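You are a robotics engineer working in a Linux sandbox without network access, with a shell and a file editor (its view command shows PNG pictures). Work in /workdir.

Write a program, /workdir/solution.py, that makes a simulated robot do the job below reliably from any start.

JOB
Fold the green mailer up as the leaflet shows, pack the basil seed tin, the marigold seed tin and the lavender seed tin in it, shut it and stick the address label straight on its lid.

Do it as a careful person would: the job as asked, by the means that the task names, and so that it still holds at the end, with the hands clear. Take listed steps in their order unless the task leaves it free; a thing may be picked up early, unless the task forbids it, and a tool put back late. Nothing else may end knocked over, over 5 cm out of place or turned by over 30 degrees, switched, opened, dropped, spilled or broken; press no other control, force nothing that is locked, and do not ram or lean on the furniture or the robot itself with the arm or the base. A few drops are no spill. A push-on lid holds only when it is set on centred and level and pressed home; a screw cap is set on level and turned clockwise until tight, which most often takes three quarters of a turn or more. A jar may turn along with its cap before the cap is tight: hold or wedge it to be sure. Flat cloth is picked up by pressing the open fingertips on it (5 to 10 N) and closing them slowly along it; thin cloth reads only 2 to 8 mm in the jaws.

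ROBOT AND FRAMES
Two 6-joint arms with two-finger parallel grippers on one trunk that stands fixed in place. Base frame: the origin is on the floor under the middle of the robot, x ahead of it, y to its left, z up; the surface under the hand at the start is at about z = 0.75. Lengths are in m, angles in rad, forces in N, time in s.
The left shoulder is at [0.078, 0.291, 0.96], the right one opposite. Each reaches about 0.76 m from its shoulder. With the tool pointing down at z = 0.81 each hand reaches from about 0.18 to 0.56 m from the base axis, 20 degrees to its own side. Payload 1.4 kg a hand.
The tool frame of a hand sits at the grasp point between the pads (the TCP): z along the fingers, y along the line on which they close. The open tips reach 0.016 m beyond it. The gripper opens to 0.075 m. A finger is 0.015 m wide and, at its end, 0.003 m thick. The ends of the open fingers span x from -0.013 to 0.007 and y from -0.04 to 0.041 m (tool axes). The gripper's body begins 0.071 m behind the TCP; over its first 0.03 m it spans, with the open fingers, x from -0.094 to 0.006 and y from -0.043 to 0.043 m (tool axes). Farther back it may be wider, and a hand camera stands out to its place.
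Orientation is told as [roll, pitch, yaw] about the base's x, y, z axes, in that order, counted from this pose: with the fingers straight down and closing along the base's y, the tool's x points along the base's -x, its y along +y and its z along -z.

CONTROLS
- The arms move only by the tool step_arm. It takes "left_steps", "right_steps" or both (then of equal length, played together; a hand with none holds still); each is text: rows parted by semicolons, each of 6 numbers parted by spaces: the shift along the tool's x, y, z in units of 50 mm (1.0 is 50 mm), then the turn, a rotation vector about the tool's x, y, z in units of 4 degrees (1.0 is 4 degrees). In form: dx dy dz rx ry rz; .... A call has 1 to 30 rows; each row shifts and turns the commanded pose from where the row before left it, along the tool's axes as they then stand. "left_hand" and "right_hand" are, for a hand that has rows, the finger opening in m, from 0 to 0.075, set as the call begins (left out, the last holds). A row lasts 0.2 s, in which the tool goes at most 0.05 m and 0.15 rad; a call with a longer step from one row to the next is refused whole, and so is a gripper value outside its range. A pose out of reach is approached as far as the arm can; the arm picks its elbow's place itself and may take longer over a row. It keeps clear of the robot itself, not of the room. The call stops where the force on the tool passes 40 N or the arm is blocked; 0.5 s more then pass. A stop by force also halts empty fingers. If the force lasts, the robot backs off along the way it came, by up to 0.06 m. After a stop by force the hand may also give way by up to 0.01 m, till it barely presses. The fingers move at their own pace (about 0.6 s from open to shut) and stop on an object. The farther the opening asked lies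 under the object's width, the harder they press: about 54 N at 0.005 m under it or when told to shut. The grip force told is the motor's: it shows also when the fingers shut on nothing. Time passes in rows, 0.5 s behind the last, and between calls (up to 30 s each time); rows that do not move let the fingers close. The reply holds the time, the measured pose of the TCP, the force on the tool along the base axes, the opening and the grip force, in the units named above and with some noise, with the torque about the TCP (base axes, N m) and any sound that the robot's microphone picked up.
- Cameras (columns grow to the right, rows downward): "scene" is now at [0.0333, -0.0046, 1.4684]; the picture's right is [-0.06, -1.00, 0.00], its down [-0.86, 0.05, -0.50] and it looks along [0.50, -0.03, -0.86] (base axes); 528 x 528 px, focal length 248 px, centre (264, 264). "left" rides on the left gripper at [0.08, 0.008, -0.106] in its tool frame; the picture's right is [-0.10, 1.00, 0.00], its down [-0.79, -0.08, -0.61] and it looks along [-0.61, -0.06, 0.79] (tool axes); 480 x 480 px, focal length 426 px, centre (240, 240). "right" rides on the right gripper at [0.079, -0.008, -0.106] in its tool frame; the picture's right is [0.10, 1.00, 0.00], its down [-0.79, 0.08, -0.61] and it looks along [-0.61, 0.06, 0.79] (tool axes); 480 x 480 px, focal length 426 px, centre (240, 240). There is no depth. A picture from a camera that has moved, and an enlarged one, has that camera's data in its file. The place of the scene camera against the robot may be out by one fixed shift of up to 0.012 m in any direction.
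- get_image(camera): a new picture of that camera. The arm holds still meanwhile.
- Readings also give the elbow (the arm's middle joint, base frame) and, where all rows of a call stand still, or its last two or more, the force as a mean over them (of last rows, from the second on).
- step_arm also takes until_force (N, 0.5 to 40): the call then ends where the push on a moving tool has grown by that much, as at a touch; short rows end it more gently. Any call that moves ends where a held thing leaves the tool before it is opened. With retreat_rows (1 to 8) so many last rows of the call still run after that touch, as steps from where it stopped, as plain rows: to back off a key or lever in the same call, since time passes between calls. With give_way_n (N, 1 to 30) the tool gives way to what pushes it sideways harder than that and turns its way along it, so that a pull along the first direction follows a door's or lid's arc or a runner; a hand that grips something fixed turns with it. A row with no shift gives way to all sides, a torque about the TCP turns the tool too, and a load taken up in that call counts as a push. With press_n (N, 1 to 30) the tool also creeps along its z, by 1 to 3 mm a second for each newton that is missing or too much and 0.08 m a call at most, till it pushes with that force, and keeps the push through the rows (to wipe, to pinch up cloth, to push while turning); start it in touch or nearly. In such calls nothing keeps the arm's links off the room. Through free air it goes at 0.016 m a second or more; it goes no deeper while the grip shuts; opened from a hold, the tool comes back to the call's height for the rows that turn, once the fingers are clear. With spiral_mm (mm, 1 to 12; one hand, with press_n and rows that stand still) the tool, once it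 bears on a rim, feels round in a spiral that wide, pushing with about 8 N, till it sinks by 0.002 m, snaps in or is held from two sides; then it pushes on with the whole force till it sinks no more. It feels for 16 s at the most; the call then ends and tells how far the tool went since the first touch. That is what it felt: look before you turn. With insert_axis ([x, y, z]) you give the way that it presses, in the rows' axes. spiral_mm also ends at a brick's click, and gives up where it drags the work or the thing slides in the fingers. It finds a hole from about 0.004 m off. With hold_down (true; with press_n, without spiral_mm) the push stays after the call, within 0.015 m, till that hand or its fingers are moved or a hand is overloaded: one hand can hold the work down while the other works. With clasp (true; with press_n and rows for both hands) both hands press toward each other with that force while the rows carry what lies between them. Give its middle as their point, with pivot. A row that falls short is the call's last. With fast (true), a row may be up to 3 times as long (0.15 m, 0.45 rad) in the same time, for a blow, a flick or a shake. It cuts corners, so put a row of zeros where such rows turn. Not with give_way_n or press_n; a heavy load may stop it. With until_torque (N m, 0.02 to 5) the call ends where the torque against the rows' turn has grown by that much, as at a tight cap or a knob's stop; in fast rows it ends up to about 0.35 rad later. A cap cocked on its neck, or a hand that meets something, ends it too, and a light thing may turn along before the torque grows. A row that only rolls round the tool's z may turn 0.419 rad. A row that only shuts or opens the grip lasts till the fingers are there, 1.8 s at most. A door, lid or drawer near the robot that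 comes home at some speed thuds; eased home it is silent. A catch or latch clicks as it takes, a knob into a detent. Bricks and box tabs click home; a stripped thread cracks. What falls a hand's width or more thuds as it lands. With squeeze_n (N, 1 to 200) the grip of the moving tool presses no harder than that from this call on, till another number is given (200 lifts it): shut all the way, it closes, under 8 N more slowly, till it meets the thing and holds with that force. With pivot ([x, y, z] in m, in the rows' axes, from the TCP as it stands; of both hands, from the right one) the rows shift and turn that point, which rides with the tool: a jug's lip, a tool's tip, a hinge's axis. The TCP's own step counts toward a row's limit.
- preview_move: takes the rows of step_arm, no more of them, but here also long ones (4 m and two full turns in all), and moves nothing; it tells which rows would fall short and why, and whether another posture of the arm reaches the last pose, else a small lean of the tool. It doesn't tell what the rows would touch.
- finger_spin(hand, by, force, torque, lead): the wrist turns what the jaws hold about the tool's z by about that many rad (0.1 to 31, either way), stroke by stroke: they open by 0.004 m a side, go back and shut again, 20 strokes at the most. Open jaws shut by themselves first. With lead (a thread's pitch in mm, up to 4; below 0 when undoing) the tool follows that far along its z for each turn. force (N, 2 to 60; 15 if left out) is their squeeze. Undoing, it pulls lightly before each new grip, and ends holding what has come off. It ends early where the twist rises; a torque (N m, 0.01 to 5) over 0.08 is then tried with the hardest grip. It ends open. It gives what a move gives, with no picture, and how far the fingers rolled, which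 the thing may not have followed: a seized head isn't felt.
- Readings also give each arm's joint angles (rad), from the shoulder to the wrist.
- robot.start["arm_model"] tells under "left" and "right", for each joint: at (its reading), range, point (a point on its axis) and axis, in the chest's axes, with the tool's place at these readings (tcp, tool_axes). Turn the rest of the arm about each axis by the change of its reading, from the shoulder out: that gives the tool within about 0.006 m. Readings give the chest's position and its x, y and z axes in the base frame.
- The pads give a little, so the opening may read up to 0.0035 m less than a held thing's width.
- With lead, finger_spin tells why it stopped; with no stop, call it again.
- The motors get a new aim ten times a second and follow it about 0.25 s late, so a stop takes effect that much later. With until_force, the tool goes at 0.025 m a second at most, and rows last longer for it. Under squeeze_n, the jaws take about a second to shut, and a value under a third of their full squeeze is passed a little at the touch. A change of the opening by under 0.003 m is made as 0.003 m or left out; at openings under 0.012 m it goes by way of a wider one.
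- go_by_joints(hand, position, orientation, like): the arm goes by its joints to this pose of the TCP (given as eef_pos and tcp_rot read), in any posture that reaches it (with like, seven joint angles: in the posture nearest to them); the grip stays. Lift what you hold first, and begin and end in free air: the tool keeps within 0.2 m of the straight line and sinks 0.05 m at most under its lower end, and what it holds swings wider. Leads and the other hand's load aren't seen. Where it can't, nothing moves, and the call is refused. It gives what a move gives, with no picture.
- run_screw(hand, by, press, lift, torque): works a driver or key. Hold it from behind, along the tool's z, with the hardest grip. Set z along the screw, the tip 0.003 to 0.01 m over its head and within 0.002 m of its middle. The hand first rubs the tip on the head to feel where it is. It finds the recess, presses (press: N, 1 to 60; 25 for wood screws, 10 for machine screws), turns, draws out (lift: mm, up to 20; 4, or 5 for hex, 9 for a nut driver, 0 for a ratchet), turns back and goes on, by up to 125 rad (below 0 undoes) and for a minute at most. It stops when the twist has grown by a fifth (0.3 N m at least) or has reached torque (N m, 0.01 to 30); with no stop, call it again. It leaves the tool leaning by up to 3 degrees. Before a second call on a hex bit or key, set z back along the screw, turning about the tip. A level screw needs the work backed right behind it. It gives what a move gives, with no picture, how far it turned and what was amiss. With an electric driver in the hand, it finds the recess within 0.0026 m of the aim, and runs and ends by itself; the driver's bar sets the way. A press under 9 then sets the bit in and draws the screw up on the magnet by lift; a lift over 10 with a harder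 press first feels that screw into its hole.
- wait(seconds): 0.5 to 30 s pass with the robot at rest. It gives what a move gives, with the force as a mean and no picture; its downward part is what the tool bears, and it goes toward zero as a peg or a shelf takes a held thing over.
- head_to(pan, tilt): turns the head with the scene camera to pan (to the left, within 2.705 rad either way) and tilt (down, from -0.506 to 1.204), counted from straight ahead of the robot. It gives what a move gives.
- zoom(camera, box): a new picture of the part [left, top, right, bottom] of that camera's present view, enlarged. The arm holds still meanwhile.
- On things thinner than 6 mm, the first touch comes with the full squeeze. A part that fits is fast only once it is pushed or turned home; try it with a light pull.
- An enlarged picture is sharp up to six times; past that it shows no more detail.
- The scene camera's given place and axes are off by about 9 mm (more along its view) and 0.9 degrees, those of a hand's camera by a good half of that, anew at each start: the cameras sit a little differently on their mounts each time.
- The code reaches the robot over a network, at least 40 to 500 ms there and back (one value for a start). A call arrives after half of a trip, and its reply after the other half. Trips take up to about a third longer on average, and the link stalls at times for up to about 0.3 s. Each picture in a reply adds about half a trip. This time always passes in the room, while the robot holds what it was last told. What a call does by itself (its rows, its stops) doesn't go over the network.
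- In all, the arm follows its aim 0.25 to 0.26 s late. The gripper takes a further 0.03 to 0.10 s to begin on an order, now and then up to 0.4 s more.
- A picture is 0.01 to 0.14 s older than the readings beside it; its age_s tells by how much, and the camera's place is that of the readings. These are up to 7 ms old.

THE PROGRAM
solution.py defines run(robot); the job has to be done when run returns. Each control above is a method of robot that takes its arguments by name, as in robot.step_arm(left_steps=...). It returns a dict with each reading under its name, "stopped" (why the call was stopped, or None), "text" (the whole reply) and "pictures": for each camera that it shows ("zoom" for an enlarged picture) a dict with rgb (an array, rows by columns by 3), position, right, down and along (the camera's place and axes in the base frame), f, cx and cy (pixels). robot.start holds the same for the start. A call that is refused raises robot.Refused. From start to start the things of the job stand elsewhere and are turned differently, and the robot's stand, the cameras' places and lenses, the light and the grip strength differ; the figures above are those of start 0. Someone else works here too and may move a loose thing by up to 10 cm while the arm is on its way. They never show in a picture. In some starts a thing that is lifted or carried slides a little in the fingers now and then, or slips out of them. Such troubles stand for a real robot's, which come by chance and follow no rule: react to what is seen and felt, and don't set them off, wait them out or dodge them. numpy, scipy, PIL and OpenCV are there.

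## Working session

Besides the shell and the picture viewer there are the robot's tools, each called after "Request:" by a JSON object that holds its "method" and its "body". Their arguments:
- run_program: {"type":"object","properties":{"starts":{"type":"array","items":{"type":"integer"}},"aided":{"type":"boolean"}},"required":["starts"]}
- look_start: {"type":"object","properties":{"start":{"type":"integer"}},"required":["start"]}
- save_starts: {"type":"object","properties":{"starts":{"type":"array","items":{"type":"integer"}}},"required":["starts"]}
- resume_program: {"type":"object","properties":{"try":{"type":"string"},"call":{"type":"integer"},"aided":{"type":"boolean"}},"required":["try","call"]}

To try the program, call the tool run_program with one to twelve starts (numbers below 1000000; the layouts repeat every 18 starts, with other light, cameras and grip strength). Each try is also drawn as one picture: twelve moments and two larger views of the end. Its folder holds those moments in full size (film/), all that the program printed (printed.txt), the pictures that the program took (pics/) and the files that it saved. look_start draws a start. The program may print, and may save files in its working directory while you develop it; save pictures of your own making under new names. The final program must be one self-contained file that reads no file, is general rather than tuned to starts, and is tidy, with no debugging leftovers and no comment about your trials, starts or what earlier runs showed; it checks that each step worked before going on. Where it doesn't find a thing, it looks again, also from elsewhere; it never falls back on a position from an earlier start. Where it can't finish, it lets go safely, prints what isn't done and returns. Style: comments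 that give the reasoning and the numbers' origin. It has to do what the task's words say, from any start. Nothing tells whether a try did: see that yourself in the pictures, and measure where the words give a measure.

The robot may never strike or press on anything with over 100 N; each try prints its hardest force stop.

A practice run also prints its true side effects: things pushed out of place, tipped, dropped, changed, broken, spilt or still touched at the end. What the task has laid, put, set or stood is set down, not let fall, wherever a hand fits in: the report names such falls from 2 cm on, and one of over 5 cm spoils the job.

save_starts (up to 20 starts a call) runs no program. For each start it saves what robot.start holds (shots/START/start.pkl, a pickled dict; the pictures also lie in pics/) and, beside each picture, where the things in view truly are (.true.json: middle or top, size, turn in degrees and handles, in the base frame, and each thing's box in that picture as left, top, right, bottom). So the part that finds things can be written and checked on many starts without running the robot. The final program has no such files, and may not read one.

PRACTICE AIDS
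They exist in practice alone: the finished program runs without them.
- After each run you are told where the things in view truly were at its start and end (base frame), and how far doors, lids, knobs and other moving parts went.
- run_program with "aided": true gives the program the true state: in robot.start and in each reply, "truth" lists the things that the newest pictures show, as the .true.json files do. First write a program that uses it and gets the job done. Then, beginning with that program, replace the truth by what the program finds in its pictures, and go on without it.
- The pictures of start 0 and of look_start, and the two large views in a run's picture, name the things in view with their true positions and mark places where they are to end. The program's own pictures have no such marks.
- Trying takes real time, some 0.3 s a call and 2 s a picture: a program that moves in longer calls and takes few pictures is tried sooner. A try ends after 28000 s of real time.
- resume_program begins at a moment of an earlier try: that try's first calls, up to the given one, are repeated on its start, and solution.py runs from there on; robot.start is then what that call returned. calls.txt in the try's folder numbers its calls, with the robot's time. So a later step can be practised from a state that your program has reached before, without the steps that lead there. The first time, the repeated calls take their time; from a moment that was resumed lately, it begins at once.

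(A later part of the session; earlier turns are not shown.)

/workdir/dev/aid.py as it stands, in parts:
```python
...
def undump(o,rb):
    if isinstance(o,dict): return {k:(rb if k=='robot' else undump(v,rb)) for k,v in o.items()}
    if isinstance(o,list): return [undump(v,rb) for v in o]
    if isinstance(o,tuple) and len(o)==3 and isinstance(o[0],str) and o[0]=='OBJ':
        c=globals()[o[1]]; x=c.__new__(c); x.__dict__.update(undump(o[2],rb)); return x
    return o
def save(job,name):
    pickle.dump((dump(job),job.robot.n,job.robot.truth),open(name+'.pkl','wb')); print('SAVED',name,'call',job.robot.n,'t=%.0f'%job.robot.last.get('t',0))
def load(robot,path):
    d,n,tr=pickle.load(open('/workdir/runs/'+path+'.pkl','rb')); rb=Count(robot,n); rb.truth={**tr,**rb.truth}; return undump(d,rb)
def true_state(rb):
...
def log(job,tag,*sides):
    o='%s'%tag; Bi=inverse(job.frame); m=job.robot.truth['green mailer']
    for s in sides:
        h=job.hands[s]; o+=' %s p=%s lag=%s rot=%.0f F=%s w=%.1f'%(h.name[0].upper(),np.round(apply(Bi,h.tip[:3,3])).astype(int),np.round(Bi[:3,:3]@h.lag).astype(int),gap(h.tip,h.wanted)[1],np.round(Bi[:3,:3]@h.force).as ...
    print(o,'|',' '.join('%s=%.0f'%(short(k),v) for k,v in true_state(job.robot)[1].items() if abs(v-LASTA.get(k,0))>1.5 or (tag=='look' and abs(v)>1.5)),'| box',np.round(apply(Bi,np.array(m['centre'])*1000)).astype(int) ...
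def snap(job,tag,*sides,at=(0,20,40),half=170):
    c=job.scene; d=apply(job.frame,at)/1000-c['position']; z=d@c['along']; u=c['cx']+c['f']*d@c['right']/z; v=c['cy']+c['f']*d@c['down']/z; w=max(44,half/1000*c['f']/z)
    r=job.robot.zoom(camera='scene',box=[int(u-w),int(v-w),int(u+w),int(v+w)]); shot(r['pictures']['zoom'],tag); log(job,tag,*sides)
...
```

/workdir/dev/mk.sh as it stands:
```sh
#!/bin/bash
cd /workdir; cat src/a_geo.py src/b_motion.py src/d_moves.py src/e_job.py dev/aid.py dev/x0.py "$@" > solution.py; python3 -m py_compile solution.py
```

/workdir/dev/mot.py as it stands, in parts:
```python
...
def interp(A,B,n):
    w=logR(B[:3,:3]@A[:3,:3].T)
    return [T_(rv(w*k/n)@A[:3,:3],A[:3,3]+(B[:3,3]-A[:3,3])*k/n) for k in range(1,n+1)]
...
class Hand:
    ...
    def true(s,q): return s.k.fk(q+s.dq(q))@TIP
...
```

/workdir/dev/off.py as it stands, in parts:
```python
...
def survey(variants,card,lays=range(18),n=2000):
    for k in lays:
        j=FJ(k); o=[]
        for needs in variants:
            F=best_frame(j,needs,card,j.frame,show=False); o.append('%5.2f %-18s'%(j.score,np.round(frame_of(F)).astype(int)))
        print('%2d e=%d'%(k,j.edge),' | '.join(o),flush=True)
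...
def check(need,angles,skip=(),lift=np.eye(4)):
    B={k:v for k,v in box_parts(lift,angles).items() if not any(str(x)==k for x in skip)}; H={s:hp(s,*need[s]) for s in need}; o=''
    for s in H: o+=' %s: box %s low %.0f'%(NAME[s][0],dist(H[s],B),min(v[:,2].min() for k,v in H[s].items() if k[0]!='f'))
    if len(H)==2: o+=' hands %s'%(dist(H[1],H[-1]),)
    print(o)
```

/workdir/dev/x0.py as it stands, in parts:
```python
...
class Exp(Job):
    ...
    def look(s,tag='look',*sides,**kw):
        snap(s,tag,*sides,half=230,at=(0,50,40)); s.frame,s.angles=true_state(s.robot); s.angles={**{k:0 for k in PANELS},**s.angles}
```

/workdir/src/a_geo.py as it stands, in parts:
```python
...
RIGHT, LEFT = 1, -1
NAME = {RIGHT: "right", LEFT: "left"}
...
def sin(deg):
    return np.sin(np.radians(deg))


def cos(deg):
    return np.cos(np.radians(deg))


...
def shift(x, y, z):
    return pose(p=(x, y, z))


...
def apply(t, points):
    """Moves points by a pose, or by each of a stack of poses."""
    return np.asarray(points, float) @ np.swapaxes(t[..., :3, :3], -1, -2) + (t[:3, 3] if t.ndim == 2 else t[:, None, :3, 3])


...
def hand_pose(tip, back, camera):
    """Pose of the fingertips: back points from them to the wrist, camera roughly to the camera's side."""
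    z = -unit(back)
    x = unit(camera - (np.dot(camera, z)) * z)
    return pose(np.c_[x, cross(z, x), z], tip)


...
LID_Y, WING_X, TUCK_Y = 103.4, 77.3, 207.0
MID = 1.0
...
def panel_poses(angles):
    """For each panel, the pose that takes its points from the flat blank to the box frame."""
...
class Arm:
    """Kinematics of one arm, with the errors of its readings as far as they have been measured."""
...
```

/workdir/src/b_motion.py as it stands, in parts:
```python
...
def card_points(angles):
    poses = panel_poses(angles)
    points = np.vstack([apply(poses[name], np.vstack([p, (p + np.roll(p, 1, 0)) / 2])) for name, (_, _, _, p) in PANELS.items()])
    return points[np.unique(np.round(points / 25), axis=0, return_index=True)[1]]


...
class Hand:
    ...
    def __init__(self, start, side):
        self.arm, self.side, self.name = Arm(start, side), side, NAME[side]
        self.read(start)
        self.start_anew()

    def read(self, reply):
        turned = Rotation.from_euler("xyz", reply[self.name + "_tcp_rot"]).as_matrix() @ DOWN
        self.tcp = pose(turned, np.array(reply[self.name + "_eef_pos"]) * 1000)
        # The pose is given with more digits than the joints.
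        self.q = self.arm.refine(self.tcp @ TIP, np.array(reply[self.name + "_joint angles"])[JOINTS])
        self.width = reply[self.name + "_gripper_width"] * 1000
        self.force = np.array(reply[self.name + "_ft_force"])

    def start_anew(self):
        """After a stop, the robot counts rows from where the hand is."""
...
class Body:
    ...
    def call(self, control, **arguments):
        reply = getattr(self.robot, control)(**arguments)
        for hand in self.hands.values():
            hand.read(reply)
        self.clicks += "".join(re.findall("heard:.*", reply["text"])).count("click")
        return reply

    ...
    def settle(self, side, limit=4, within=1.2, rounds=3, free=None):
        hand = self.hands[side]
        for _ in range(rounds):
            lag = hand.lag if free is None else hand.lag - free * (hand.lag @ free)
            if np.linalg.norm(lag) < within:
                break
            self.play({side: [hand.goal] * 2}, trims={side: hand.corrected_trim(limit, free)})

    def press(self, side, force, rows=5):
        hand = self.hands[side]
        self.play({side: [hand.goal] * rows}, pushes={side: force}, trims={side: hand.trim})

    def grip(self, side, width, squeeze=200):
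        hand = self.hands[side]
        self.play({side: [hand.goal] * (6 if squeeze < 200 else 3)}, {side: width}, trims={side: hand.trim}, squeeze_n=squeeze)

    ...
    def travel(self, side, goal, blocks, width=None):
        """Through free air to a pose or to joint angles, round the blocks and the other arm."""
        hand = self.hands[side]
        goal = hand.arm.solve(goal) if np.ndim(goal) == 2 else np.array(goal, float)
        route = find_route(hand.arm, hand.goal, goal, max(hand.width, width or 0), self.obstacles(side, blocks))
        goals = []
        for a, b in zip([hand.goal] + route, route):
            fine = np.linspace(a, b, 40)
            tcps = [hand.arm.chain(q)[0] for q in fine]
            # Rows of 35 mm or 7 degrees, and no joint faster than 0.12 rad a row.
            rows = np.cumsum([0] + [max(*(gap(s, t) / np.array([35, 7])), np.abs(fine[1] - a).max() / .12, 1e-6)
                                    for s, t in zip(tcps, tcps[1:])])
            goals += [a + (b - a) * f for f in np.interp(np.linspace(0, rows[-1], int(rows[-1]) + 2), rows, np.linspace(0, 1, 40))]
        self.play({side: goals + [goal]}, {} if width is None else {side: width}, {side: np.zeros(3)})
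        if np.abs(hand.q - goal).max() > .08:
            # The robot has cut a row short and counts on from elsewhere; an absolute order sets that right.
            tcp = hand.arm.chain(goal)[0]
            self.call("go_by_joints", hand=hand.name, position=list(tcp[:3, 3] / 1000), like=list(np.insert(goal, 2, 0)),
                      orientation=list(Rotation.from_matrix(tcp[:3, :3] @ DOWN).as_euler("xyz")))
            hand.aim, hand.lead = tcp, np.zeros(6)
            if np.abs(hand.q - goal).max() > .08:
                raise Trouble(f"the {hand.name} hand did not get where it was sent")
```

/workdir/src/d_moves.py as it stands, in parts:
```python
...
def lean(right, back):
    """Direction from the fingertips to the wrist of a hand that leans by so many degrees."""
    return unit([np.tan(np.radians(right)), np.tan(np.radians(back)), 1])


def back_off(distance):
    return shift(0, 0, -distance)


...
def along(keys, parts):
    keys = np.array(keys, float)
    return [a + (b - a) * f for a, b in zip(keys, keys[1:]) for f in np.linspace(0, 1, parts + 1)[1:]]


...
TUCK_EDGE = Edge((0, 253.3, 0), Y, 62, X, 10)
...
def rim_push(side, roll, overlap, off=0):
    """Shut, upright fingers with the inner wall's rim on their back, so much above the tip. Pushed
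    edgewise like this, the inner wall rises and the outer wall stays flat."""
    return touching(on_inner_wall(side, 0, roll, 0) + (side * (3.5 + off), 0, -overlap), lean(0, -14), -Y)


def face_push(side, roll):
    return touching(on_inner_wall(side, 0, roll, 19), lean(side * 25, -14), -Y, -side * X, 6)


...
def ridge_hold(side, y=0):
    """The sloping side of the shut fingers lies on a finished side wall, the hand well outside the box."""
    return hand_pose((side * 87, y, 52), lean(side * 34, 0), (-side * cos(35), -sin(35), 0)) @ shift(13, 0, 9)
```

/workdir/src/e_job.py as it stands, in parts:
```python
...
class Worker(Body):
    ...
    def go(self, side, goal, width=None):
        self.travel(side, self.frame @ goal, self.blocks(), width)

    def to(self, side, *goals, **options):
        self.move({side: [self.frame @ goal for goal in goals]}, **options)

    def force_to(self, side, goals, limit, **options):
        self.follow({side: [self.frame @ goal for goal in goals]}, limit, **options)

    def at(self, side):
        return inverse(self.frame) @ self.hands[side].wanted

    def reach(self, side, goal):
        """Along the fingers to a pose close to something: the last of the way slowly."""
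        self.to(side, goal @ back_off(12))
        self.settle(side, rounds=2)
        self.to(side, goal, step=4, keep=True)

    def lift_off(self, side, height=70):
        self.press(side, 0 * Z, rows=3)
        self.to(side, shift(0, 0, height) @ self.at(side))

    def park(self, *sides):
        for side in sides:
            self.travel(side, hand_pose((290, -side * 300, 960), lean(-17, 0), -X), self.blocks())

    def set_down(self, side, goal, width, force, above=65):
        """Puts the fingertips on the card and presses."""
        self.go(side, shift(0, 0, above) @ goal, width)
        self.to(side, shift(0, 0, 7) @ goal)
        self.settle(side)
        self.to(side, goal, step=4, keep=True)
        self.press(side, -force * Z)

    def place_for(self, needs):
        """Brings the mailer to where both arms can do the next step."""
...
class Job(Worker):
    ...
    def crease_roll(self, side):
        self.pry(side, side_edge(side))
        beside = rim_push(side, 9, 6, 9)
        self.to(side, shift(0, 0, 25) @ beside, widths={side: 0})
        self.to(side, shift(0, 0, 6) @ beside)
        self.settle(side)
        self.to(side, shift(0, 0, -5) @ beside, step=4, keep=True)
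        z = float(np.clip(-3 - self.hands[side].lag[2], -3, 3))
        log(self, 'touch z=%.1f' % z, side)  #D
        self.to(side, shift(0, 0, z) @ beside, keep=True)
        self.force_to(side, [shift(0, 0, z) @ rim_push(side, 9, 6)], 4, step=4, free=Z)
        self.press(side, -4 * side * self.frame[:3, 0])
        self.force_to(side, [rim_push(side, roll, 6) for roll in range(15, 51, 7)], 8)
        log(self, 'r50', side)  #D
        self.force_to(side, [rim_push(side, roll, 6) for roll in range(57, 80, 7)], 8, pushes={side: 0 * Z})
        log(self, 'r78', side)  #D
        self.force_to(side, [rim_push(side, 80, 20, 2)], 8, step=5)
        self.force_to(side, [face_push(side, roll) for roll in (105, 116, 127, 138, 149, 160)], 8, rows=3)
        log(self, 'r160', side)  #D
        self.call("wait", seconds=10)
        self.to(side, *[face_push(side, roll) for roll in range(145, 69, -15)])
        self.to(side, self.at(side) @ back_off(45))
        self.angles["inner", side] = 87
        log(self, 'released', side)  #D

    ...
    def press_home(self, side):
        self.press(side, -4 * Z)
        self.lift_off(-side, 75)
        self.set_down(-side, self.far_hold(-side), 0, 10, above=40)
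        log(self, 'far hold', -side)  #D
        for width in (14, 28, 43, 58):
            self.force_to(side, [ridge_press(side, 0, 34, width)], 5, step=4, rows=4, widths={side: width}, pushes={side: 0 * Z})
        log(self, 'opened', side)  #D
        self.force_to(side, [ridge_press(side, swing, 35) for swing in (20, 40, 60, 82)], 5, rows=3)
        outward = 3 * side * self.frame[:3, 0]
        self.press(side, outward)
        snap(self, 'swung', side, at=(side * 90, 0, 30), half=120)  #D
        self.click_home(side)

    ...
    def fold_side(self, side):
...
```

```bash
cd /workdir && python3 - <<'E'
s=open('src/e_job.py').read()
old=s[s.index("        self.press(side, -4 * side * self.frame[:3, 0])\n"):s.index("        log(self, 'r160', side)  #D")]
new='''        self.press(side, -4 * side * self.frame[:3, 0])
        self.force_to(side, [rim_push(side, roll, 6) for roll in range(15, 51, 7)], 8)
        log(self, 'r50', side)  #D
        # From 60 degrees on the rim can slide up the finger, which is then safe from slipping over it.
        self.force_to(side, [rim_push(side, *key) for key in along([(50, 6), (62, 9), (80, 20)], 2)], 8, step=5)
        log(self, 'r78', side)  #D
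        self.force_to(side, [face_push(side, roll) for roll in (105, 116, 127, 138, 149, 160)], 8, rows=3, pushes={side: 0 * Z})
'''
s=s.replace(old,new)
s=s.replace('''        self.lift_off(-side, 75)
''','''        self.let_go_floor(-side)
''')
s=s.replace('''    def park(self, *sides):''','''    def let_go_floor(self, side):
        self.press(side, 0 * Z, rows=3)
        self.to(side, shift(0, 0, 15) @ self.at(side) @ back_off(65))

    def park(self, *sides):''')
open('src/e_job.py','w').write(s)
s=open('src/b_motion.py').read()
s=s.replace('''        self.arm, self.side, self.name = Arm(start, side), side, NAME[side]
''','''        self.arm, self.side, self.name, self.adrift = Arm(start, side), side, NAME[side], False
''')
s=s.replace('''        self.force = np.array(reply[self.name + "_ft_force"])
''','''        self.force = np.array(reply[self.name + "_ft_force"])
        self.adrift |= f"{self.name} hand out of reach" in reply.get("text", "")
''')
s=s.replace("        if np.abs(hand.q - goal).max() > .08:\n            # The robot","        if hand.adrift or np.abs(hand.q - goal).max() > .08:\n            # The robot")
s=s.replace("hand.aim, hand.lead = tcp, np.zeros(6)","hand.aim, hand.lead, hand.adrift = tcp, np.zeros(6), False")
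open('src/b_motion.py','w').write(s)
s=open('dev/aid.py').read()
s=s.replace("rb.truth={**tr,**rb.truth}; return undump(d,rb)","rb.truth={**tr,**rb.truth}; j=undump(d,rb); j.clicks=0\n    for h in j.hands.values(): h.adrift=getattr(h,'adrift',False)\n    return j")
open('dev/aid.py','w').write(s)
E
grep -n "SAVED\|click" runs/056_start3/printed.txt; ls runs/056_start3; cat > dev/y1.py <<'E'
def run(robot):
    j=load(robot,'056_start3/s4')
    j.fold_side(LEFT)
    save(j,'s5')
E
dev/mk.sh dev/y1.py
```

```text
3:   SAYS 479 heard: click, click
7:SAVED s4 call 486 t=856
25:SAVED sq call 574 t=1014
35:SAVED s5 call 612 t=1075
calls.txt
film
film.png
m0.png
pics
printed.txt
s4.pkl
s5.pkl
solution.py
sq.pkl
```

Request:
{"method": "resume_program", "body": {"try": "056_start3", "call": 486, "aided": true}}

```text
start 3: the program ran to its end; ended at 1077 s after 127 calls; force stops 0; side effects: none; picture: runs/057_start3/film.png
truly, at the start (base frame, m): green mailer middle [0.461, -0.066, 0.751], turned -93.0 degrees; basil seed tin middle [0.474, 0.274, 0.782], turned -87.0 degrees; green mailer inside top [0.465, -0.066, 0.752], turned -93.0 degrees; marigold seed tin middle [0.478, 0.198, 0.782], turned -87.0 degrees; lavender seed tin middle [0.55, 0.278, 0.782], turned -87.0 degrees; address label middle [0.524, -0.42, 0.825], turned -90.0 degrees; label feeder middle [0.56, -0.42, 0.787], turned -90.0 degrees; green mailer right inner wall middle [0.453, -0.231, 0.751], turned to 0.0 degrees (shut 90.0, open 0.0); green mailer right front ear middle [0.379, -0.168, 0.751], turned to -0.0 degrees (shut 90.0, open 0.0); green mailer right wall top middle [0.454, -0.204, 0.751], turned to 0.0 degrees (shut 90.0, open 0.0); seed tin tray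 middle [0.514, 0.238, 0.765], turned -87.0 degrees; green mailer right outer wall middle [0.455, -0.177, 0.751], turned to -0.0 degrees (shut 90.0, open 0.0); tomato seed tin middle [0.554, 0.202, 0.782], turned -87.0 degrees; green mailer right back ear middle [0.532, -0.176, 0.751], turned to 0.0 degrees (shut 90.0, open 0.0)
truly, at the end (base frame, m): green mailer middle [0.396, -0.084, 0.751], turned -109.0 degrees; basil seed tin middle [0.474, 0.274, 0.782], turned -87.0 degrees; green mailer inside top [0.4, -0.085, 0.752], turned -109.0 degrees; marigold seed tin middle [0.478, 0.198, 0.782], turned -87.0 degrees; lavender seed tin middle [0.55, 0.278, 0.782], turned -87.0 degrees; address label middle [0.524, -0.42, 0.825], turned -90.0 degrees; green mailer right lid wing middle [0.451, -0.205, 0.84], turned to 0.7 degrees (shut 90.0, open 0.0); green mailer right wall top middle [0.369, -0.163, 0.801], turned to 88.2 degrees (shut 90.0, open 0.0); green mailer right outer wall middle [0.368, -0.165, 0.776], turned to 89.5 degrees (shut 90.0, open 0.0); green mailer right inner wall middle [0.369, -0.161, 0.777], turned to 92.2 degrees (shut 90.0, open 0.0); green mailer lid middle [0.482, -0.114, 0.839], turned to -43.5 degrees (shut 90.0, open 0.0); seed tin tray middle [0.514, 0.238, 0.765], turned -87.0 degrees; green mailer tuck flap middle [0.529, -0.131, 0.893], turned to 4.9 degrees (shut 90.0, open 0.0); green mailer front wall middle [0.346, -0.066, 0.776], turned to 89.3 degrees (shut 90.0, open 0.0); green mailer back wall middle [0.447, -0.102, 0.776], turned to 89.2 degrees (shut 90.0, open 0.0); tomato seed tin middle [0.554, 0.202, 0.782], turned -87.0 degrees
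truly, parts that move: green mailer right inner wall turns from 90 (shut) to 0 (open) degrees: 0 at the start, 0 to 128.4 on the way, 92.2 at the end; green mailer right front ear turns from 90 (shut) to 0 (open) degrees: -0 at the start, -0 to -0 on the way, -0 at the end; green mailer right wall top turns from 90 (shut) to 0 (open) degrees: 0 at the start, 0 to 88.3 on the way, 88.2 at the end; green mailer right outer wall turns from 90 (shut) to 0 (open) degrees: -0 at the start, -0 to 90.6 on the way, 89.5 at the end; green mailer right back ear turns from 90 (shut) to 0 (open) degrees: 0 at the start, 0 to 0 on the way, 0 at the end; green mailer left wall top turns from 90 (shut) to 0 (open) degrees: 0.4 at the start, -1.1 to 88.3 on the way, 86.4 at the end; green mailer left outer wall turns from 90 (shut) to 0 (open) degrees: 0.3 at the start, -0.1 to 90.6 on the way, 89.4 at the end; green mailer left inner wall turns from 90 (shut) to 0 (open) degrees: 0.1 at the start, 0.1 to 154.7 on the way, 92.8 at the end
id R p=[-35 -54  29] lag=[0 0 1] rot=0 F=[1 0 0] w=1.4 |  | box [-2  0  5] yaw -18 tilt 0
look | Ri=92 Rfe=89 Rt=87 Ro=89 Rbe=90 Lfe=88 Lbe=98 front=89 back=87 lid=-43 tuck=5 | box [-3  2  1] yaw -18 tilt 0
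place [394. -85. -18.] 0.95 [395 -87 -18] 1.00
squeezed -0.7 L p=[-168  -28   -7] lag=[-1  9 10] rot=3 F=[-1  2 26] w=50.8 |  | box [0 0 1] yaw -18 tilt 0
pried L p=[-159  -23    8] lag=[-7  5  8] rot=4 F=[ 0  1 28] w=48.2 | Li=27 | box [0 0 1] yaw -18 tilt 0
pry rest L p=[-166  -21   36] lag=[1 2 5] rot=1 F=[ 1  1 -1] w=58.3 | Li=10 | box [0 0 1] yaw -18 tilt 0
touch z=2.0 L p=[-199   -7    3] lag=[-2  1 -5] rot=0 F=[-1 -1  6] w=0.0 |  | box [0 0 1] yaw -18 tilt 0
r50 L p=[-175   -6   35] lag=[-1  0 -2] rot=0 F=[-4 -1  1] w=0.0 | Li=34 Lt=12 | box [0 0 1] yaw -18 tilt 0
r78 L p=[-137   -4   27] lag=[-17  -3   4] rot=3 F=[-3 -2  1] w=0.0 | Li=92 Lt=10 | box [0 0 1] yaw -18 tilt 0
r160 L p=[-117   -6   14] lag=[0 0 0] rot=0 F=[-2 -2  2] w=0.0 | Li=152 | box [0 0 1] yaw -18 tilt 0
released L p=[-173  -18   64] lag=[-1  1  4] rot=1 F=[ 0  0 -1] w=0.0 | Li=92 Lt=2 | box [0 0 1] yaw -18 tilt 0
lifted L p=[-108   -7   74] lag=[2 1 0] rot=0 F=[-3 -4  0] w=1.1 | Li=49 Lt=-1 Lo=57 | box [-1  1  1] yaw -19 tilt 0
let go L p=[-120  -18   85] lag=[4 1 4] rot=1 F=[0 0 0] w=30.2 | Li=81 Lo=27 | box [-1  1  1] yaw -19 tilt 0
upright L p=[-62  -8  57] lag=[4 2 4] rot=1 F=[-2  0 -1] w=74.5 | Lo=79 | box [-1  1  1] yaw -19 tilt 0
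   SAYS 575 stopped in row 3 (left hand): the held thing left the tool; the commanded pose is now the measured one
squeezed L p=[-82  -6  25] lag=[-2  0  1] rot=1 F=[-2 -3  0] w=5.0 R p=[30  0  2] lag=[-5  0  3] rot=1 F=[ 0 -1 23] w=29.9 | Li=129 Lt=51 Lo=91 Lbe=90 | box [-1  1  1] yaw -19 tilt 0
SAVED sq call 577 t=1020
far hold R p=[77 -9 49] lag=[-3  1  2] rot=1 F=[-2  0 12] w=0.0 | Lt=52 | box [0 1 1] yaw -19 tilt 0
opened L p=[-108  -13   34] lag=[-2  1  2] rot=0 F=[3 3 0] w=58.7 | Lfe=90 Li=132 Lt=35 | box [-1  1  1] yaw -19 tilt 0
swung L p=[-79   8  49] lag=[ 1 -1 -1] rot=0 F=[ 5 -1  0] w=58.3 | Li=130 Lt=45 | box [-2  2  1] yaw -19 tilt 0
f12 L p=[-79   5  37] lag=[1 3 2] rot=1 F=[ 6 -2 16] w=58.7 | Li=117 Lt=63 | box [-2  2  1] yaw -19 tilt 0
   SAYS 606 heard: click, click
f20 L p=[-78   1  30] lag=[0 6 9] rot=2 F=[ 6 -3 22] w=59.0 | Li=92 Lt=88 | box [-2  2  1] yaw -19 tilt 0
look | Ri=92 Rfe=89 Rt=88 Ro=90 Rbe=90 Lfe=90 Li=93 Lt=86 Lo=89 Lbe=90 front=89 back=89 lid=-44 tuck=5 | box [-2  2  1] yaw -19 tilt 0
SAVED s5 call 613 t=1077
```

```bash
cd /workdir && ls runs/057_start3 runs/057_start3/film | head -40; ls view | head -30
```

```text
runs/057_start3:
calls.txt
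film
film.png
m0.png
pics
printed.txt
s5.pkl
solution.py
sq.pkl

runs/057_start3/film:
00_833s.png
01_833s.png
02_878s.png
03_878s.png
04_925s.png
05_925s.png
06_975s.png
07_975s.png
08_1031s.png
09_1031s.png
10_1077s.png
11_1077s.png
a.png
all0.png
all1.png
b.png
rect.png
```

View /workdir/runs/057_start3/film.png

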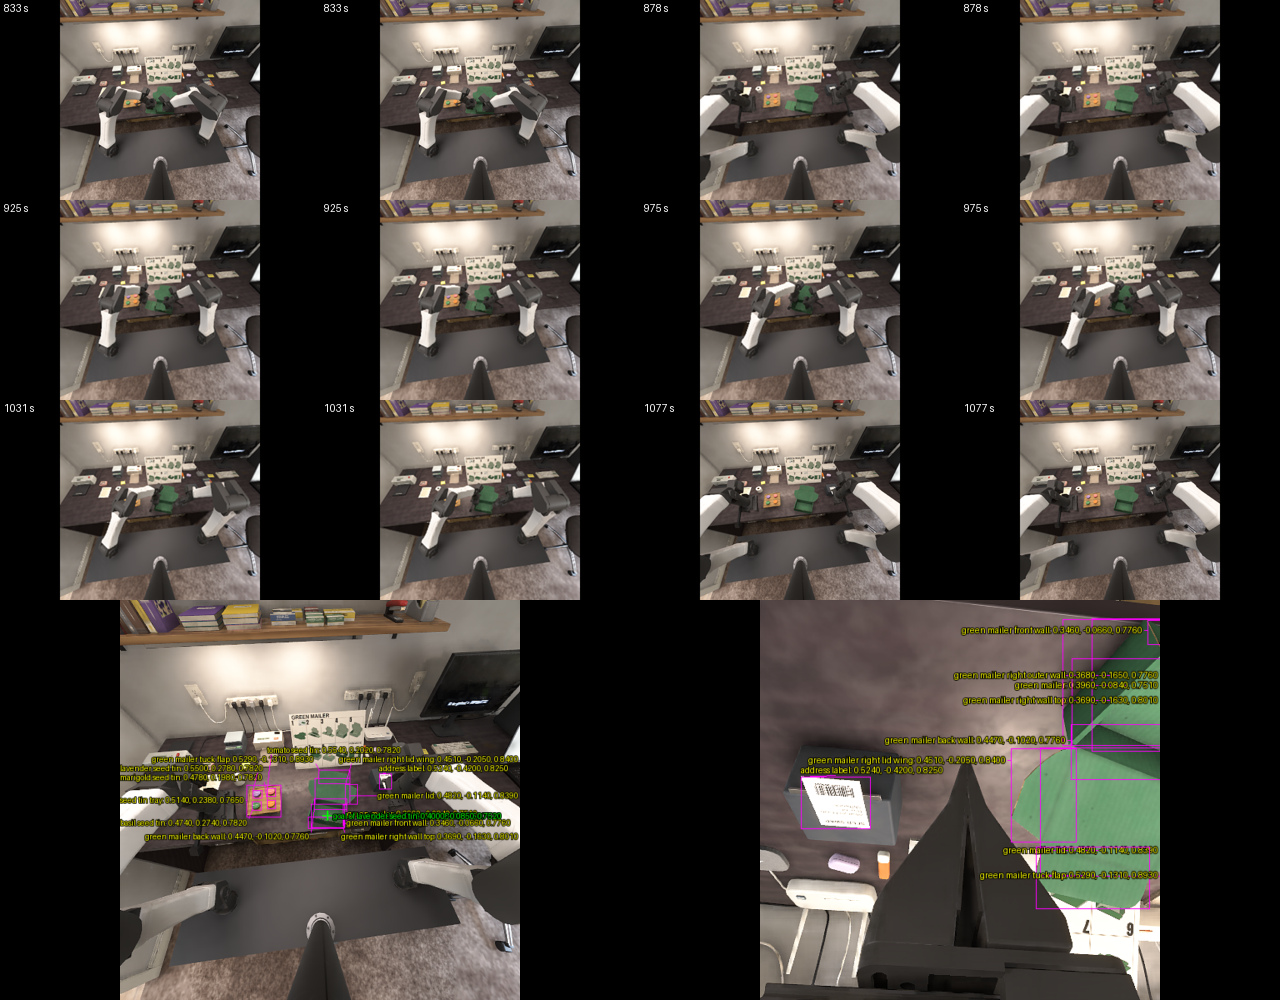

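```bash
cd /workdir && ls pics | head; ls runs/001*/pics 2>/dev/null | head -20; ls runs | head -70 | tr '\n' ' '; python3 - <<'E'
import json
d=json.load(open('/workdir/shots/3/pics/000_scene.true.json'))
for t in d['things']: print(t)
E
```

```text
002_start3 003_start3 004_start3 005_start3 006_start16 006_start3 007_start3 008_start3 009_start3 010_start3 011_start3 012_start3 013_start3 014_start3 015_start16 015_start3 016_start16 017_start3 018_start3 019_start3 020_start3 021_start3 022_start3 023_start3 024_start3 025_start3 026_start3 027_start3 028_start3 029_start3 030_start3 031_start3 032_start3 033_start3 034_start3 035_start3 036_start3 037_start3 038_start3 039_start3 040_start3 041_start3 042_start3 043_start3 044_start3 045_start3 046_start3 047_start3 048_start3 049_start3 050_start3 051_start3 052_start3 053_start3 054_start3 055_start3 056_start3 057_start3 {'name': 'green mailer', 'centre': [0.461, -0.066, 0.751], 'size': [0.171, 0.107, 0.002], 'yaw': -93.0, 'tilt': 0, 'foot_top_z': [0.75, 0.752], 'box': [246, 258, 290, 283]}
{'name': 'basil seed tin', 'centre': [0.474, 0.274, 0.782], 'size': [0.042, 0.042, 0.017], 'yaw': -87.0, 'tilt': 0, 'foot_top_z': [0.774, 0.791], 'box': [174, 266, 186, 278]}
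{'name': 'green mailer inside', 'top': [0.465, -0.066, 0.752], 'size': [0.132, 0.081], 'yaw': -93.0}
{'name': 'marigold seed tin', 'centre': [0.478, 0.198, 0.782], 'size': [0.042, 0.042, 0.017], 'yaw': -87.0, 'tilt': 0, 'foot_top_z': [0.774, 0.791], 'box': [194, 264, 205, 275]}
{'name': 'lavender seed tin', 'centre': [0.55, 0.278, 0.782], 'size': [0.042, 0.042, 0.017], 'yaw': -87.0, 'tilt': 0, 'foot_top_z': [0.774, 0.791], 'box': [175, 251, 186, 261]}
{'name': 'address label', 'centre': [0.524, -0.42, 0.825], 'size': [0.06, 0.095, 0.0], 'yaw': -90.0, 'tilt': 0, 'foot_top_z': [0.824, 0.826], 'box': [342, 229, 364, 249]}
{'name': 'label feeder', 'centre': [0.56, -0.42, 0.787], 'size': [0.12, 0.118, 0.075], 'yaw': -90.0, 'tilt': 0, 'foot_top_z': [0.75, 0.825], 'box': [328, 221, 368, 253]}
{'name': 'green mailer right inner wall', 'centre': [0.453, -0.231, 0.751], 'handles': [[0.452, -0.248, 0.751]], 'moves': 'turns', 'axis': [-1.0, 0.05, 0.0], 'pivot': [0.454, -0.206, 0.751], 'now': 0.0, 'shut_open': [90.0, 0.0], 'box': [300, 258, 316, 279]}
{'name': 'green mailer right front ear', 'centre': [0.379, -0.168, 0.751], 'handles': [[0.382, -0.187, 0.751]], 'moves': 'turns', 'axis': [-1.0, 0.05, 0.0], 'pivot': [0.378, -0.145, 0.751], 'now': -0.0, 'shut_open': [90.0, 0.0], 'box': [289, 280, 303, 292]}
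{'name': 'green mailer right wall top', 'centre': [0.454, -0.204, 0.751], 'moves': 'turns', 'axis': [-1.0, 0.05, 0.0], 'pivot': [0.454, -0.201, 0.751], 'now': 0.0, 'shut_open': [90.0, 0.0]}
{'name': 'seed tin tray', 'centre': [0.514, 0.238, 0.765], 'size': [0.17, 0.17, 0.031], 'yaw': -87.0, 'tilt': 0, 'foot_top_z': [0.75, 0.781], 'box': [167, 244, 212, 286]}
{'name': 'green mailer right outer wall', 'centre': [0.455, -0.177, 0.751], 'moves': 'turns', 'axis': [-1.0, 0.05, 0.0], 'pivot': [0.457, -0.152, 0.751], 'now': -0.0, 'shut_open': [90.0, 0.0], 'box': [287, 257, 303, 281]}
{'name': 'tomato seed tin', 'centre': [0.554, 0.202, 0.782], 'size': [0.042, 0.042, 0.017], 'yaw': -87.0, 'tilt': 0, 'foot_top_z': [0.774, 0.791], 'box': [194, 248, 205, 259]}
{'name': 'green mailer right back ear', 'centre': [0.532, -0.176, 0.751], 'handles': [[0.528, -0.194, 0.751]], 'moves': 'turns', 'axis': [-1.0, 0.05, 0.0], 'pivot': [0.536, -0.153, 0.751], 'now': 0.0, 'shut_open': [90.0, 0.0], 'box': [285, 249, 297, 258]}
```

```bash
cd /workdir && cat >> src/d_moves.py <<'E'


def lid_poses(opened, tuck=0):
    """The panels with the tray finished and the lid opened by so many degrees; 90 is upright."""
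    return panel_poses({"back": 90, "lid": 90 - opened, "tuck": tuck})


def tuck_grasp(side, opened, tuck, out=28):
    return lid_poses(opened, tuck)["tuck"] @ hand_pose((side * 22, TUCK_Y + 17, MID), (side * sin(out), cos(out), 0), side * X)


def over_tuck(side, opened, tuck):
    """The open jaws stand upright over the tuck's rim, the back finger the nearer to it."""
    rim, upright = (apply(lid_poses(*angles)["tuck"], TUCK_EDGE.point) for angles in ((opened, tuck), (90, 0)))
    return shift(*(rim - upright + (opened - 90) * np.array([0, -.3, .1]))) @ tuck_grasp(side, 90, 0)


def wing_push(side, angle):
    """Shut fingers on the outside of a wing of the upright lid."""
    wing = panel_poses({"back": 90, ("wing", side): angle})["wing", side]
    at = apply(wing, (side * (WING_X + np.interp(angle, [20, 80], [26, 29])), LID_Y + 60, -5))
    return hand_pose(at, lean(side * 52, np.interp(angle, [0, 150], [8, -35])), side * X)
E
cat > /tmp/t1.py <<'E'
exec(open('/workdir/dev/off.py').read())
A={'front':90,'back':90,'lid':0}
for s in(1,-1):
    for k in('front ear','back ear','outer','top','inner'): A[k,s]=90
for s in(-1,):
  for a in(-20,0,30,60,90,120,140,160):
    print(a,end=' ');check({s:(wing_push(s,a),0),-s:(tuck_grasp(-s,90,0),2)},{**A,('wing',s):a,('wing',-s):90},skip=['tuck',('wing',s)])
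    print('   ',end=' ');check({s:(wing_push(s,a),0)},{**A,('wing',s):a,('wing',-s):90})
for p in(135,120,105,90):
    print(p,end=' ');check({-1:(ridge_hold(-1),0),1:(over_tuck(1,p,5),60)},{**A,'lid':90-p,'tuck':5},skip=[(k,-1) for k in('outer','top','inner','front ear','back ear')])
for p,t in((90,0),(100,40),(125,80),(150,120),(160,135),(160,145),(165,155)):
    print(p,t,end=' ');check({-1:(ridge_hold(-1),0),1:(tuck_grasp(1,p,t),2)},{**A,'lid':90-p,'tuck':t,('wing',1):90,('wing',-1):90},skip=['tuck']+[(k,-1) for k in('outer','top','inner','front ear','back ear')])
def wn(s,p): return [{s:(ridge_hold(s),0),-s:(over_tuck(-s,q,5),60)} for q in(p,90)]+[{s:(wing_push(s,a),0),-s:(tuck_grasp(-s,90,0),2)} for a in(-20,80,160)]
def tn(s): return [{-s:(ridge_hold(-s),0),s:(tuck_grasp(s,p,t),2)} for p,t in((105,0),(125,80),(160,140))]
survey([wn(-1,135),wn(1,110),wn(1,135),tn(1),tn(-1)],card_points({**A,'lid':-40}),lays=[0,3,4,8,9,12])
E
time python3 /tmp/t1.py
```

```text
-20  l: box (22.2, 'f-0', 'lid') low 102 r: box (13.5, 'f-0', 'lid') low 229 hands (50, None, None)
     l: box (0.0, 'f-0', "('wing', -1)") low 102
0  l: box (22.6, 'f-0', 'lid') low 102 r: box (13.5, 'f-0', 'lid') low 229 hands (50, None, None)
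     l: box (1.1, 'f-0', "('wing', -1)") low 102
30  l: box (22.8, 'f+0', 'lid') low 105 r: box (13.5, 'f-0', 'lid') low 229 hands (50, None, None)
     l: box (0.6, 'f-0', "('wing', -1)") low 105
60  l: box (24.4, 'f+0', 'lid') low 105 r: box (13.5, 'f-0', 'lid') low 229 hands (50, None, None)
     l: box (0.3, 'f-0', "('wing', -1)") low 105
90  l: box (26.2, 'f+0', 'lid') low 107 r: box (13.5, 'f-0', 'lid') low 229 hands (50, None, None)
     l: box (1.0, 'f-0', "('wing', -1)") low 107
120  l: box (22.7, 'f+0', 'lid') low 110 r: box (13.5, 'f-0', 'lid') low 229 hands (50, None, None)
     l: box (1.4, 'f+0', "('wing', -1)") low 110
140  l: box (17.6, 'f+0', 'lid') low 113 r: box (13.5, 'f-0', 'lid') low 229 hands (49.2, 'f+2', 'rail')
     l: box (2.4, 'f+0', "('wing', -1)") low 113
160  l: box (9.5, 'f+0', 'lid') low 115 r: box (13.5, 'f-0', 'lid') low 229 hands (44.9, 'f+2', 'rail')
     l: box (1.8, 'f+0', "('wing', -1)") low 115
135  l: box (28.1, 'rail', "('wing', -1)") low 58 r: box (13.7, 'f+0', 'lid') low 191 hands (50, None, None)
120  l: box (19.8, 'rail', "('wing', -1)") low 58 r: box (19.5, 'f-0', 'tuck') low 213 hands (50, None, None)
105  l: box (10.1, 'rail', "('wing', -1)") low 58 r: box (24.2, 'f-0', 'tuck') low 226 hands (50, None, None)
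90  l: box (0.0, 'rail', "('wing', -1)") low 58 r: box (25.7, 'f-0', 'tuck') low 229 hands (50, None, None)
90 0  l: box (11.1, 'rail', "('wing', -1)") low 58 r: box (13.5, 'f-0', 'lid') low 229 hands (50, None, None)
100 40  l: box (11.6, 'rail', "('wing', -1)") low 58 r: box (12.8, 'f+0', 'lid') low 202 hands (50, None, None)
125 80  l: box (28.2, 'rail', "('wing', -1)") low 58 r: box (12.5, 'f-0', 'lid') low 163 hands (50, None, None)
150 120  l: box (38.4, 'f+0', 'front') low 58 r: box (9.1, 'f+0', 'lid') low 105 hands (50, None, None)
160 135  l: box (38.4, 'f+0', 'front') low 58 r: box (6.3, 'f+0', 'lid') low 81 hands (50, None, None)
160 145  l: box (38.4, 'f+0', 'front') low 58 r: box (4.2, 'f+0', 'lid') low 64 hands (50, None, None)
165 155  l: box (38.4, 'f+0', 'front') low 58 r: box (0.0, 'rail', 'back') low 48 hands (50, None, None)
 0 e=260  1.00 [396 -71 -12]      |  1.00 [326 -22 -16]      |  1.00 [314 -11 -14]      |  1.00 [390 -65 -20]      |  1.00 [374 -59  18]     
 3 e=309  1.00 [395 -65  -4]      |  1.00 [375 -29  -2]      |  1.00 [353  -7  -2]      |  1.00 [421 -59 -26]      |  1.00 [387 -49  20]     
 4 e=209  1.00 [ 333 -225  -14]   |  1.00 [ 313 -124    0]   |  1.00 [317 -91   2]      |  0.94 [ 397 -124  -24]   |  1.00 [ 281 -119    4]  
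 8 e=359  1.00 [379 -45   0]      |  1.00 [417  21   8]      |  1.00 [405  42  10]      |  1.00 [419  -1 -26]      |  1.00 [419  -1  26]     
 9 e=158  1.00 [ 302 -102    6]   |  1.00 [288 -91   8]      |  1.00 [288 -91   8]      |  1.00 [360 -60 -16]      |  1.00 [ 296 -103   18]  
12 e=309  1.00 [ 397 -134  -10]   |  1.00 [335 -55 -10]      |  1.00 [333 -45  -2]      |  1.00 [ 397 -118  -28]   |  1.00 [345 -87  14]     
real	0m6.558s
user	0m6.386s
sys	0m0.256s
```

```bash
cd /workdir && cat >> src/e_job.py <<'E'

    @property
    def opened(self):
        return 180 - self.angles["back"] - self.angles["lid"]

    def lid_needs(self, side):
        return [{-side: (ridge_hold(-side, -22), 0), side: (over_tuck(side, opened, 0), 60)} for opened in (self.opened, 90)]

    def take_lid(self, side):
        """One hand holds the tray down, the other pulls the lid upright and pinches its tuck."""
        poses = [over_tuck(side, opened, self.angles["tuck"]) for opened in np.linspace(self.opened, 90, 5)]
        self.set_down(-side, ridge_hold(-side, -22), 0, 14, above=40)
        self.go(side, poses[0] @ back_off(55), 60)
        self.to(side, *poses, tuck_grasp(side, 90, 0))
        self.settle(side)
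        self.grip(side, 0)
        snap(self, 'lid', side, -side, at=(0, 40, 100))  #D
        self.angles["lid"], self.angles["tuck"] = 90 - self.angles["back"], 0

    def fold_wing(self, side):
        def sweep(first, last):
            return [wing_push(side, a) for a in np.linspace(first, last, 2 + int(abs(last - first) / 10))]

        poses = sweep(min(self.angles["wing", side], 60) - 28, 160)
        self.place_for(self.lid_needs(-side) + [{-side: (tuck_grasp(-side, 90, 0), 2), side: (tip, 0)} for tip in (*poses[::6], poses[-1])])
        self.take_lid(-side)
        self.press(-side, -7 * Z)
        self.lift_off(side, 25)
        self.go(side, poses[0] @ back_off(45))
        self.reach(side, poses[0])
        log(self, 'behind', side, -side)  #D
        self.force_to(side, poses[1:], 6, rows=3)
        self.settle(side, 6)
        snap(self, 'wing', side, -side, at=(0, 40, 100))  #D
        self.call("wait", seconds=10)
        self.to(side, *sweep(145, 65))
        self.to(side, self.at(side) @ back_off(45))
        self.angles["wing", side] = 88
        self.press(-side, 0 * Z, rows=3)
        self.grip(-side, 55)
        self.to(-side, self.at(-side) @ back_off(55))
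        self.park(side, -side)
        self.look()

    def fold_tuck(self, side):
        keys = [(90, 0), (100, 40), (125, 85), (150, 125), (160, 145)]
        self.place_for(self.lid_needs(side) + [{-side: (ridge_hold(-side, -22), 0), side: (tuck_grasp(side, *key), 2)} for key in keys[2::2]])
        self.take_lid(side)
        self.force_to(side, [tuck_grasp(side, *key) for key in along(keys, 3)], 6, step=10, rows=3)
        self.settle(side, 6)
        snap(self, 'tuck', side, -side, at=(0, 40, 100))  #D
        self.call("wait", seconds=10)
        self.to(side, *[tuck_grasp(side, *key) for key in along([keys[-1], (128, 82)], 4)])
        self.grip(side, 35)
        self.to(side, self.at(side) @ back_off(50))
        self.angles.update(lid=-38, tuck=82)
        self.lift_off(-side, 40)
        self.park(side, -side)
        self.look()
E
cat > dev/y1.py <<'E'
def run(robot):
    j=load(robot,'057_start3/s5')
    j.fold_wing(LEFT)
    save(j,'w1')
    j.fold_wing(RIGHT)
    save(j,'w2')
    j.fold_tuck(RIGHT)
    save(j,'s6')
E
dev/mk.sh dev/y1.py
```

```text
(no output)
```

Request:
{"method": "resume_program", "body": {"try": "057_start3", "call": 613, "aided": true}}

```text
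start 3: the program crashed; ended at 1292 s after 113 calls; force stops 0; side effects: sp mailer left dust is still touched; picture: runs/058_start3/film.png
truly, at the start (base frame, m): green mailer middle [0.461, -0.066, 0.751], turned -93.0 degrees; basil seed tin middle [0.474, 0.274, 0.782], turned -87.0 degrees; green mailer inside top [0.465, -0.066, 0.752], turned -93.0 degrees; marigold seed tin middle [0.478, 0.198, 0.782], turned -87.0 degrees; lavender seed tin middle [0.55, 0.278, 0.782], turned -87.0 degrees; address label middle [0.524, -0.42, 0.825], turned -90.0 degrees; label feeder middle [0.56, -0.42, 0.787], turned -90.0 degrees; green mailer right inner wall middle [0.453, -0.231, 0.751], turned to 0.0 degrees (shut 90.0, open 0.0); green mailer right front ear middle [0.379, -0.168, 0.751], turned to -0.0 degrees (shut 90.0, open 0.0); green mailer right wall top middle [0.454, -0.204, 0.751], turned to 0.0 degrees (shut 90.0, open 0.0); seed tin tray middle [0.514, 0.238, 0.765], turned -87.0 degrees; green mailer right outer wall middle [0.455, -0.177, 0.751], turned to -0.0 degrees (shut 90.0, open 0.0); tomato seed tin middle [0.554, 0.202, 0.782], turned -87.0 degrees; green mailer right back ear middle [0.532, -0.176, 0.751], turned to 0.0 degrees (shut 90.0, open 0.0)
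truly, at the end (base frame, m): green mailer middle [0.256, -0.088, 0.729], turned -16.0 degrees; basil seed tin middle [0.474, 0.274, 0.782], turned -87.0 degrees; green mailer inside top [0.256, -0.084, 0.73], turned -16.0 degrees; marigold seed tin middle [0.478, 0.198, 0.782], turned -87.0 degrees; lavender seed tin middle [0.55, 0.278, 0.782], turned -87.0 degrees; address label middle [0.524, -0.42, 0.825], turned -90.0 degrees; green mailer right wall top middle [0.316, -0.111, 0.803], turned to 86.8 degrees (shut 90.0, open 0.0); green mailer right front ear middle [0.317, -0.14, 0.774], turned to 89.5 degrees (shut 90.0, open 0.0); green mailer right outer wall middle [0.326, -0.111, 0.78], turned to 89.5 degrees (shut 90.0, open 0.0); green mailer right inner wall middle [0.321, -0.11, 0.779], turned to 92.3 degrees (shut 90.0, open 0.0); green mailer front wall middle [0.234, -0.14, 0.748], turned to 90.6 degrees (shut 90.0, open 0.0); green mailer right lid wing middle [0.33, -0.041, 0.86], turned to -1.3 degrees (shut 90.0, open 0.0); green mailer tuck flap middle [0.227, 0.01, 0.896], turned to 5.4 degrees (shut 90.0, open 0.0); seed tin tray middle [0.514, 0.238, 0.765], turned -87.0 degrees; green mailer lid middle [0.243, -0.017, 0.828], turned to -23.1 degrees (shut 90.0, open 0.0); tomato seed tin middle [0.554, 0.202, 0.782], turned -87.0 degrees
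truly, parts that move: green mailer right inner wall turns from 90 (shut) to 0 (open) degrees: 0 at the start, 0 to 92.4 on the way, 92.3 at the end; green mailer right front ear turns from 90 (shut) to 0 (open) degrees: -0 at the start, -0 to 90 on the way, 89.5 at the end; green mailer right wall top turns from 90 (shut) to 0 (open) degrees: 0 at the start, 0 to 88.3 on the way, 86.8 at the end; green mailer right outer wall turns from 90 (shut) to 0 (open) degrees: -0 at the start, -0 to 90.5 on the way, 89.5 at the end; green mailer right back ear turns from 90 (shut) to 0 (open) degrees: 0 at the start, 0 to 0 on the way, 0 at the end; green mailer right lid wing turns from 90 (shut) to 0 (open) degrees: 0.8 at the start, -1.3 to 0.8 on the way, -1.3 at the end; green mailer front wall turns from 90 (shut) to 0 (open) degrees: 88.6 at the start, 88.6 to 90.8 on the way, 90.6 at the end; green mailer lid turns from 90 (shut) to 0 (open) degrees: -43 at the start, -43.6 to -0.5 on the way, -23.1 at the end
=91 | box [0 0 1] yaw -12 tilt 0
wing L p=[-52  40 112] lag=[ 0 -2 -1] rot=0 F=[ 0 -1  0] w=0.0 R p=[ 23  56 168] lag=[-1 -2  3] rot=1 F=[0 1 9] w=1.1 | lid=-4 tuck=4 Lw=170 | box [ 0 -2  1] yaw -12 tilt 0
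look | Ri=92 Rfe=90 Rt=87 Ro=90 Rbe=90 Lfe=90 Li=85 Lt=95 Lo=90 Lbe=90 front=90 back=91 lid=-15 tuck=5 Lw=101 | box [ 0 -5  1] yaw -12 tilt 0
SAVED w1 call 670 t=1183
place [390. -79. -12.] -1.61 [343 -59 -10] 1.00
pinched R p=[-33 -53  24] lag=[-2 -1  2] rot=0 F=[-1  0  0] w=1.1 |  | box [-6  2  2] yaw -12 tilt 1
slid R p=[-34 -54  25] lag=[-1  0  5] rot=0 F=[-3  0  0] w=1.1 |  | box [-7  1  2] yaw -10 tilt 1
look | Ri=92 Rfe=90 Rt=87 Ro=90 Rbe=90 Lfe=90 Li=84 Lt=96 Lo=90 Lbe=90 front=91 back=90 lid=-17 tuck=5 Lw=101 | box [-8  3  1] yaw -11 tilt 0
place [347. -52. -11.] 0.94 [347 -49 -10] 1.00
lid L p=[-22  52 170] lag=[0 1 1] rot=0 F=[-1  0  0] w=0.0 R p=[114 -63   8] lag=[-41  33  42] rot=14 F=[0 0 1] w=0.0 | lid=-30 | box [ 28 -87 -19] yaw 44 tilt 49
behind R p=[ 98  70 111] lag=[-1  0  0] rot=0 F=[1 0 1] w=0.0 L p=[-35  37 142] lag=[13 16 30] rot=7 F=[-1 -1  0] w=0.0 | lid=-23 Lw=104 | box [ 54 -83 -20] yaw 75 tilt 18
wing R p=[ 52  39 111] lag=[ 0 -1  0] rot=0 F=[ 0 -1  1] w=0.0 L p=[-36  36 141] lag=[13 17 31] rot=7 F=[ 0 -1  0] w=0.0 |  | box [ 54 -83 -20] yaw 74 tilt 18
look | Ri=92 Rfe=90 Rt=87 Ro=90 Rbe=90 Lfe=90 Li=84 Lt=96 Lo=90 Lbe=90 front=91 back=90 lid=-23 tuck=5 Lw=105 | box [ 53 -82 -21] yaw 74 tilt 19
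SAVED w2 call 726 t=1292
place [256. -88.  74.] -1.82 [363  25   4] 1.00
Traceback (most recent call last):
  File "solution.py", line 1307, in run
    j.fold_tuck(RIGHT)
    ~~~~~~~~~~~^^^^^^^
  File "solution.py", line 1202, in fold_tuck
    self.place_for(self.lid_needs(side) + [{-side: (ridge_hold(-side, -22), 0), side: (tuck_grasp(side, *key), 2)} for key in keys[2::2]])
    ~~~~~~~~~~~~~~^^^^^^^^^^^^^^^^^^^^^^^^^^^^^^^^^^^^^^^^^^^^^^^^^^^^^^^^^^^^^^^^^^^^^^^^^^^^^^^^^^^^^^^^^^^^^^^^^^^^^^^^^^^^^^^^^^^^^^^^
  File "solution.py", line 886, in place_for
    way, grip = placer.way(now, goal, grips, card)
                ~~~~~~~~~~^^^^^^^^^^^^^^^^^^^^^^^^
  File "solution.py", line 471, in way
    raise Trouble("the mailer can't be moved from where it lies")
<run_path>.Trouble: the mailer can't be moved from where it lies
```

```bash
cd /workdir && head -12 runs/058_start3/printed.txt
```

```text
place [396. -84. -19.] -1.27 [393 -82 -12] 1.00
pinched R p=[-33 -55  24] lag=[-2  1  2] rot=1 F=[ 0 -1  0] w=1.1 | Ri=92 Rfe=90 Rt=88 Ro=90 Rbe=90 Lfe=90 Li=93 Lt=86 Lo=90 Lbe=90 front=89 back=89 lid=-44 tuck=5 | box [0 0 1] yaw -19 tilt 0
slid R p=[-35 -55  27] lag=[1 1 3] rot=0 F=[ 2 -1  0] w=1.1 |  | box [-1  2  5] yaw -12 tilt 1
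look | Ri=92 Rfe=90 Rt=87 Ro=90 Rbe=90 Lfe=90 Li=93 Lt=86 Lo=90 Lbe=90 front=89 back=89 lid=-44 tuck=5 | box [-2  2  1] yaw -12 tilt 0
place [395. -80. -12.] 1.00 [393 -81 -12] 1.00
lid R p=[ 21  53 171] lag=[1 0 0] rot=0 F=[ 0 -1  0] w=1.1 L p=[-74 -32  49] lag=[1 1 1] rot=1 F=[ 0  0 18] w=0.0 | Li=85 Lt=96 lid=-1 tuck=0 | box [0 0 1] yaw -12 tilt 0
behind L p=[-99  69 105] lag=[1 2 6] rot=1 F=[0 3 1] w=0.0 R p=[ 24  54 168] lag=[-2 -1  3] rot=0 F=[0 0 9] w=1.1 | back=91 | box [0 0 1] yaw -12 tilt 0
wing L p=[-52  40 112] lag=[ 0 -2 -1] rot=0 F=[ 0 -1  0] w=0.0 R p=[ 23  56 168] lag=[-1 -2  3] rot=1 F=[0 1 9] w=1.1 | lid=-4 tuck=4 Lw=170 | box [ 0 -2  1] yaw -12 tilt 0
look | Ri=92 Rfe=90 Rt=87 Ro=90 Rbe=90 Lfe=90 Li=85 Lt=95 Lo=90 Lbe=90 front=90 back=91 lid=-15 tuck=5 Lw=101 | box [ 0 -5  1] yaw -12 tilt 0
SAVED w1 call 670 t=1183
place [390. -79. -12.] -1.61 [343 -59 -10] 1.00
pinched R p=[-33 -53  24] lag=[-2 -1  2] rot=0 F=[-1  0  0] w=1.1 |  | box [-6  2  2] yaw -12 tilt 1
```

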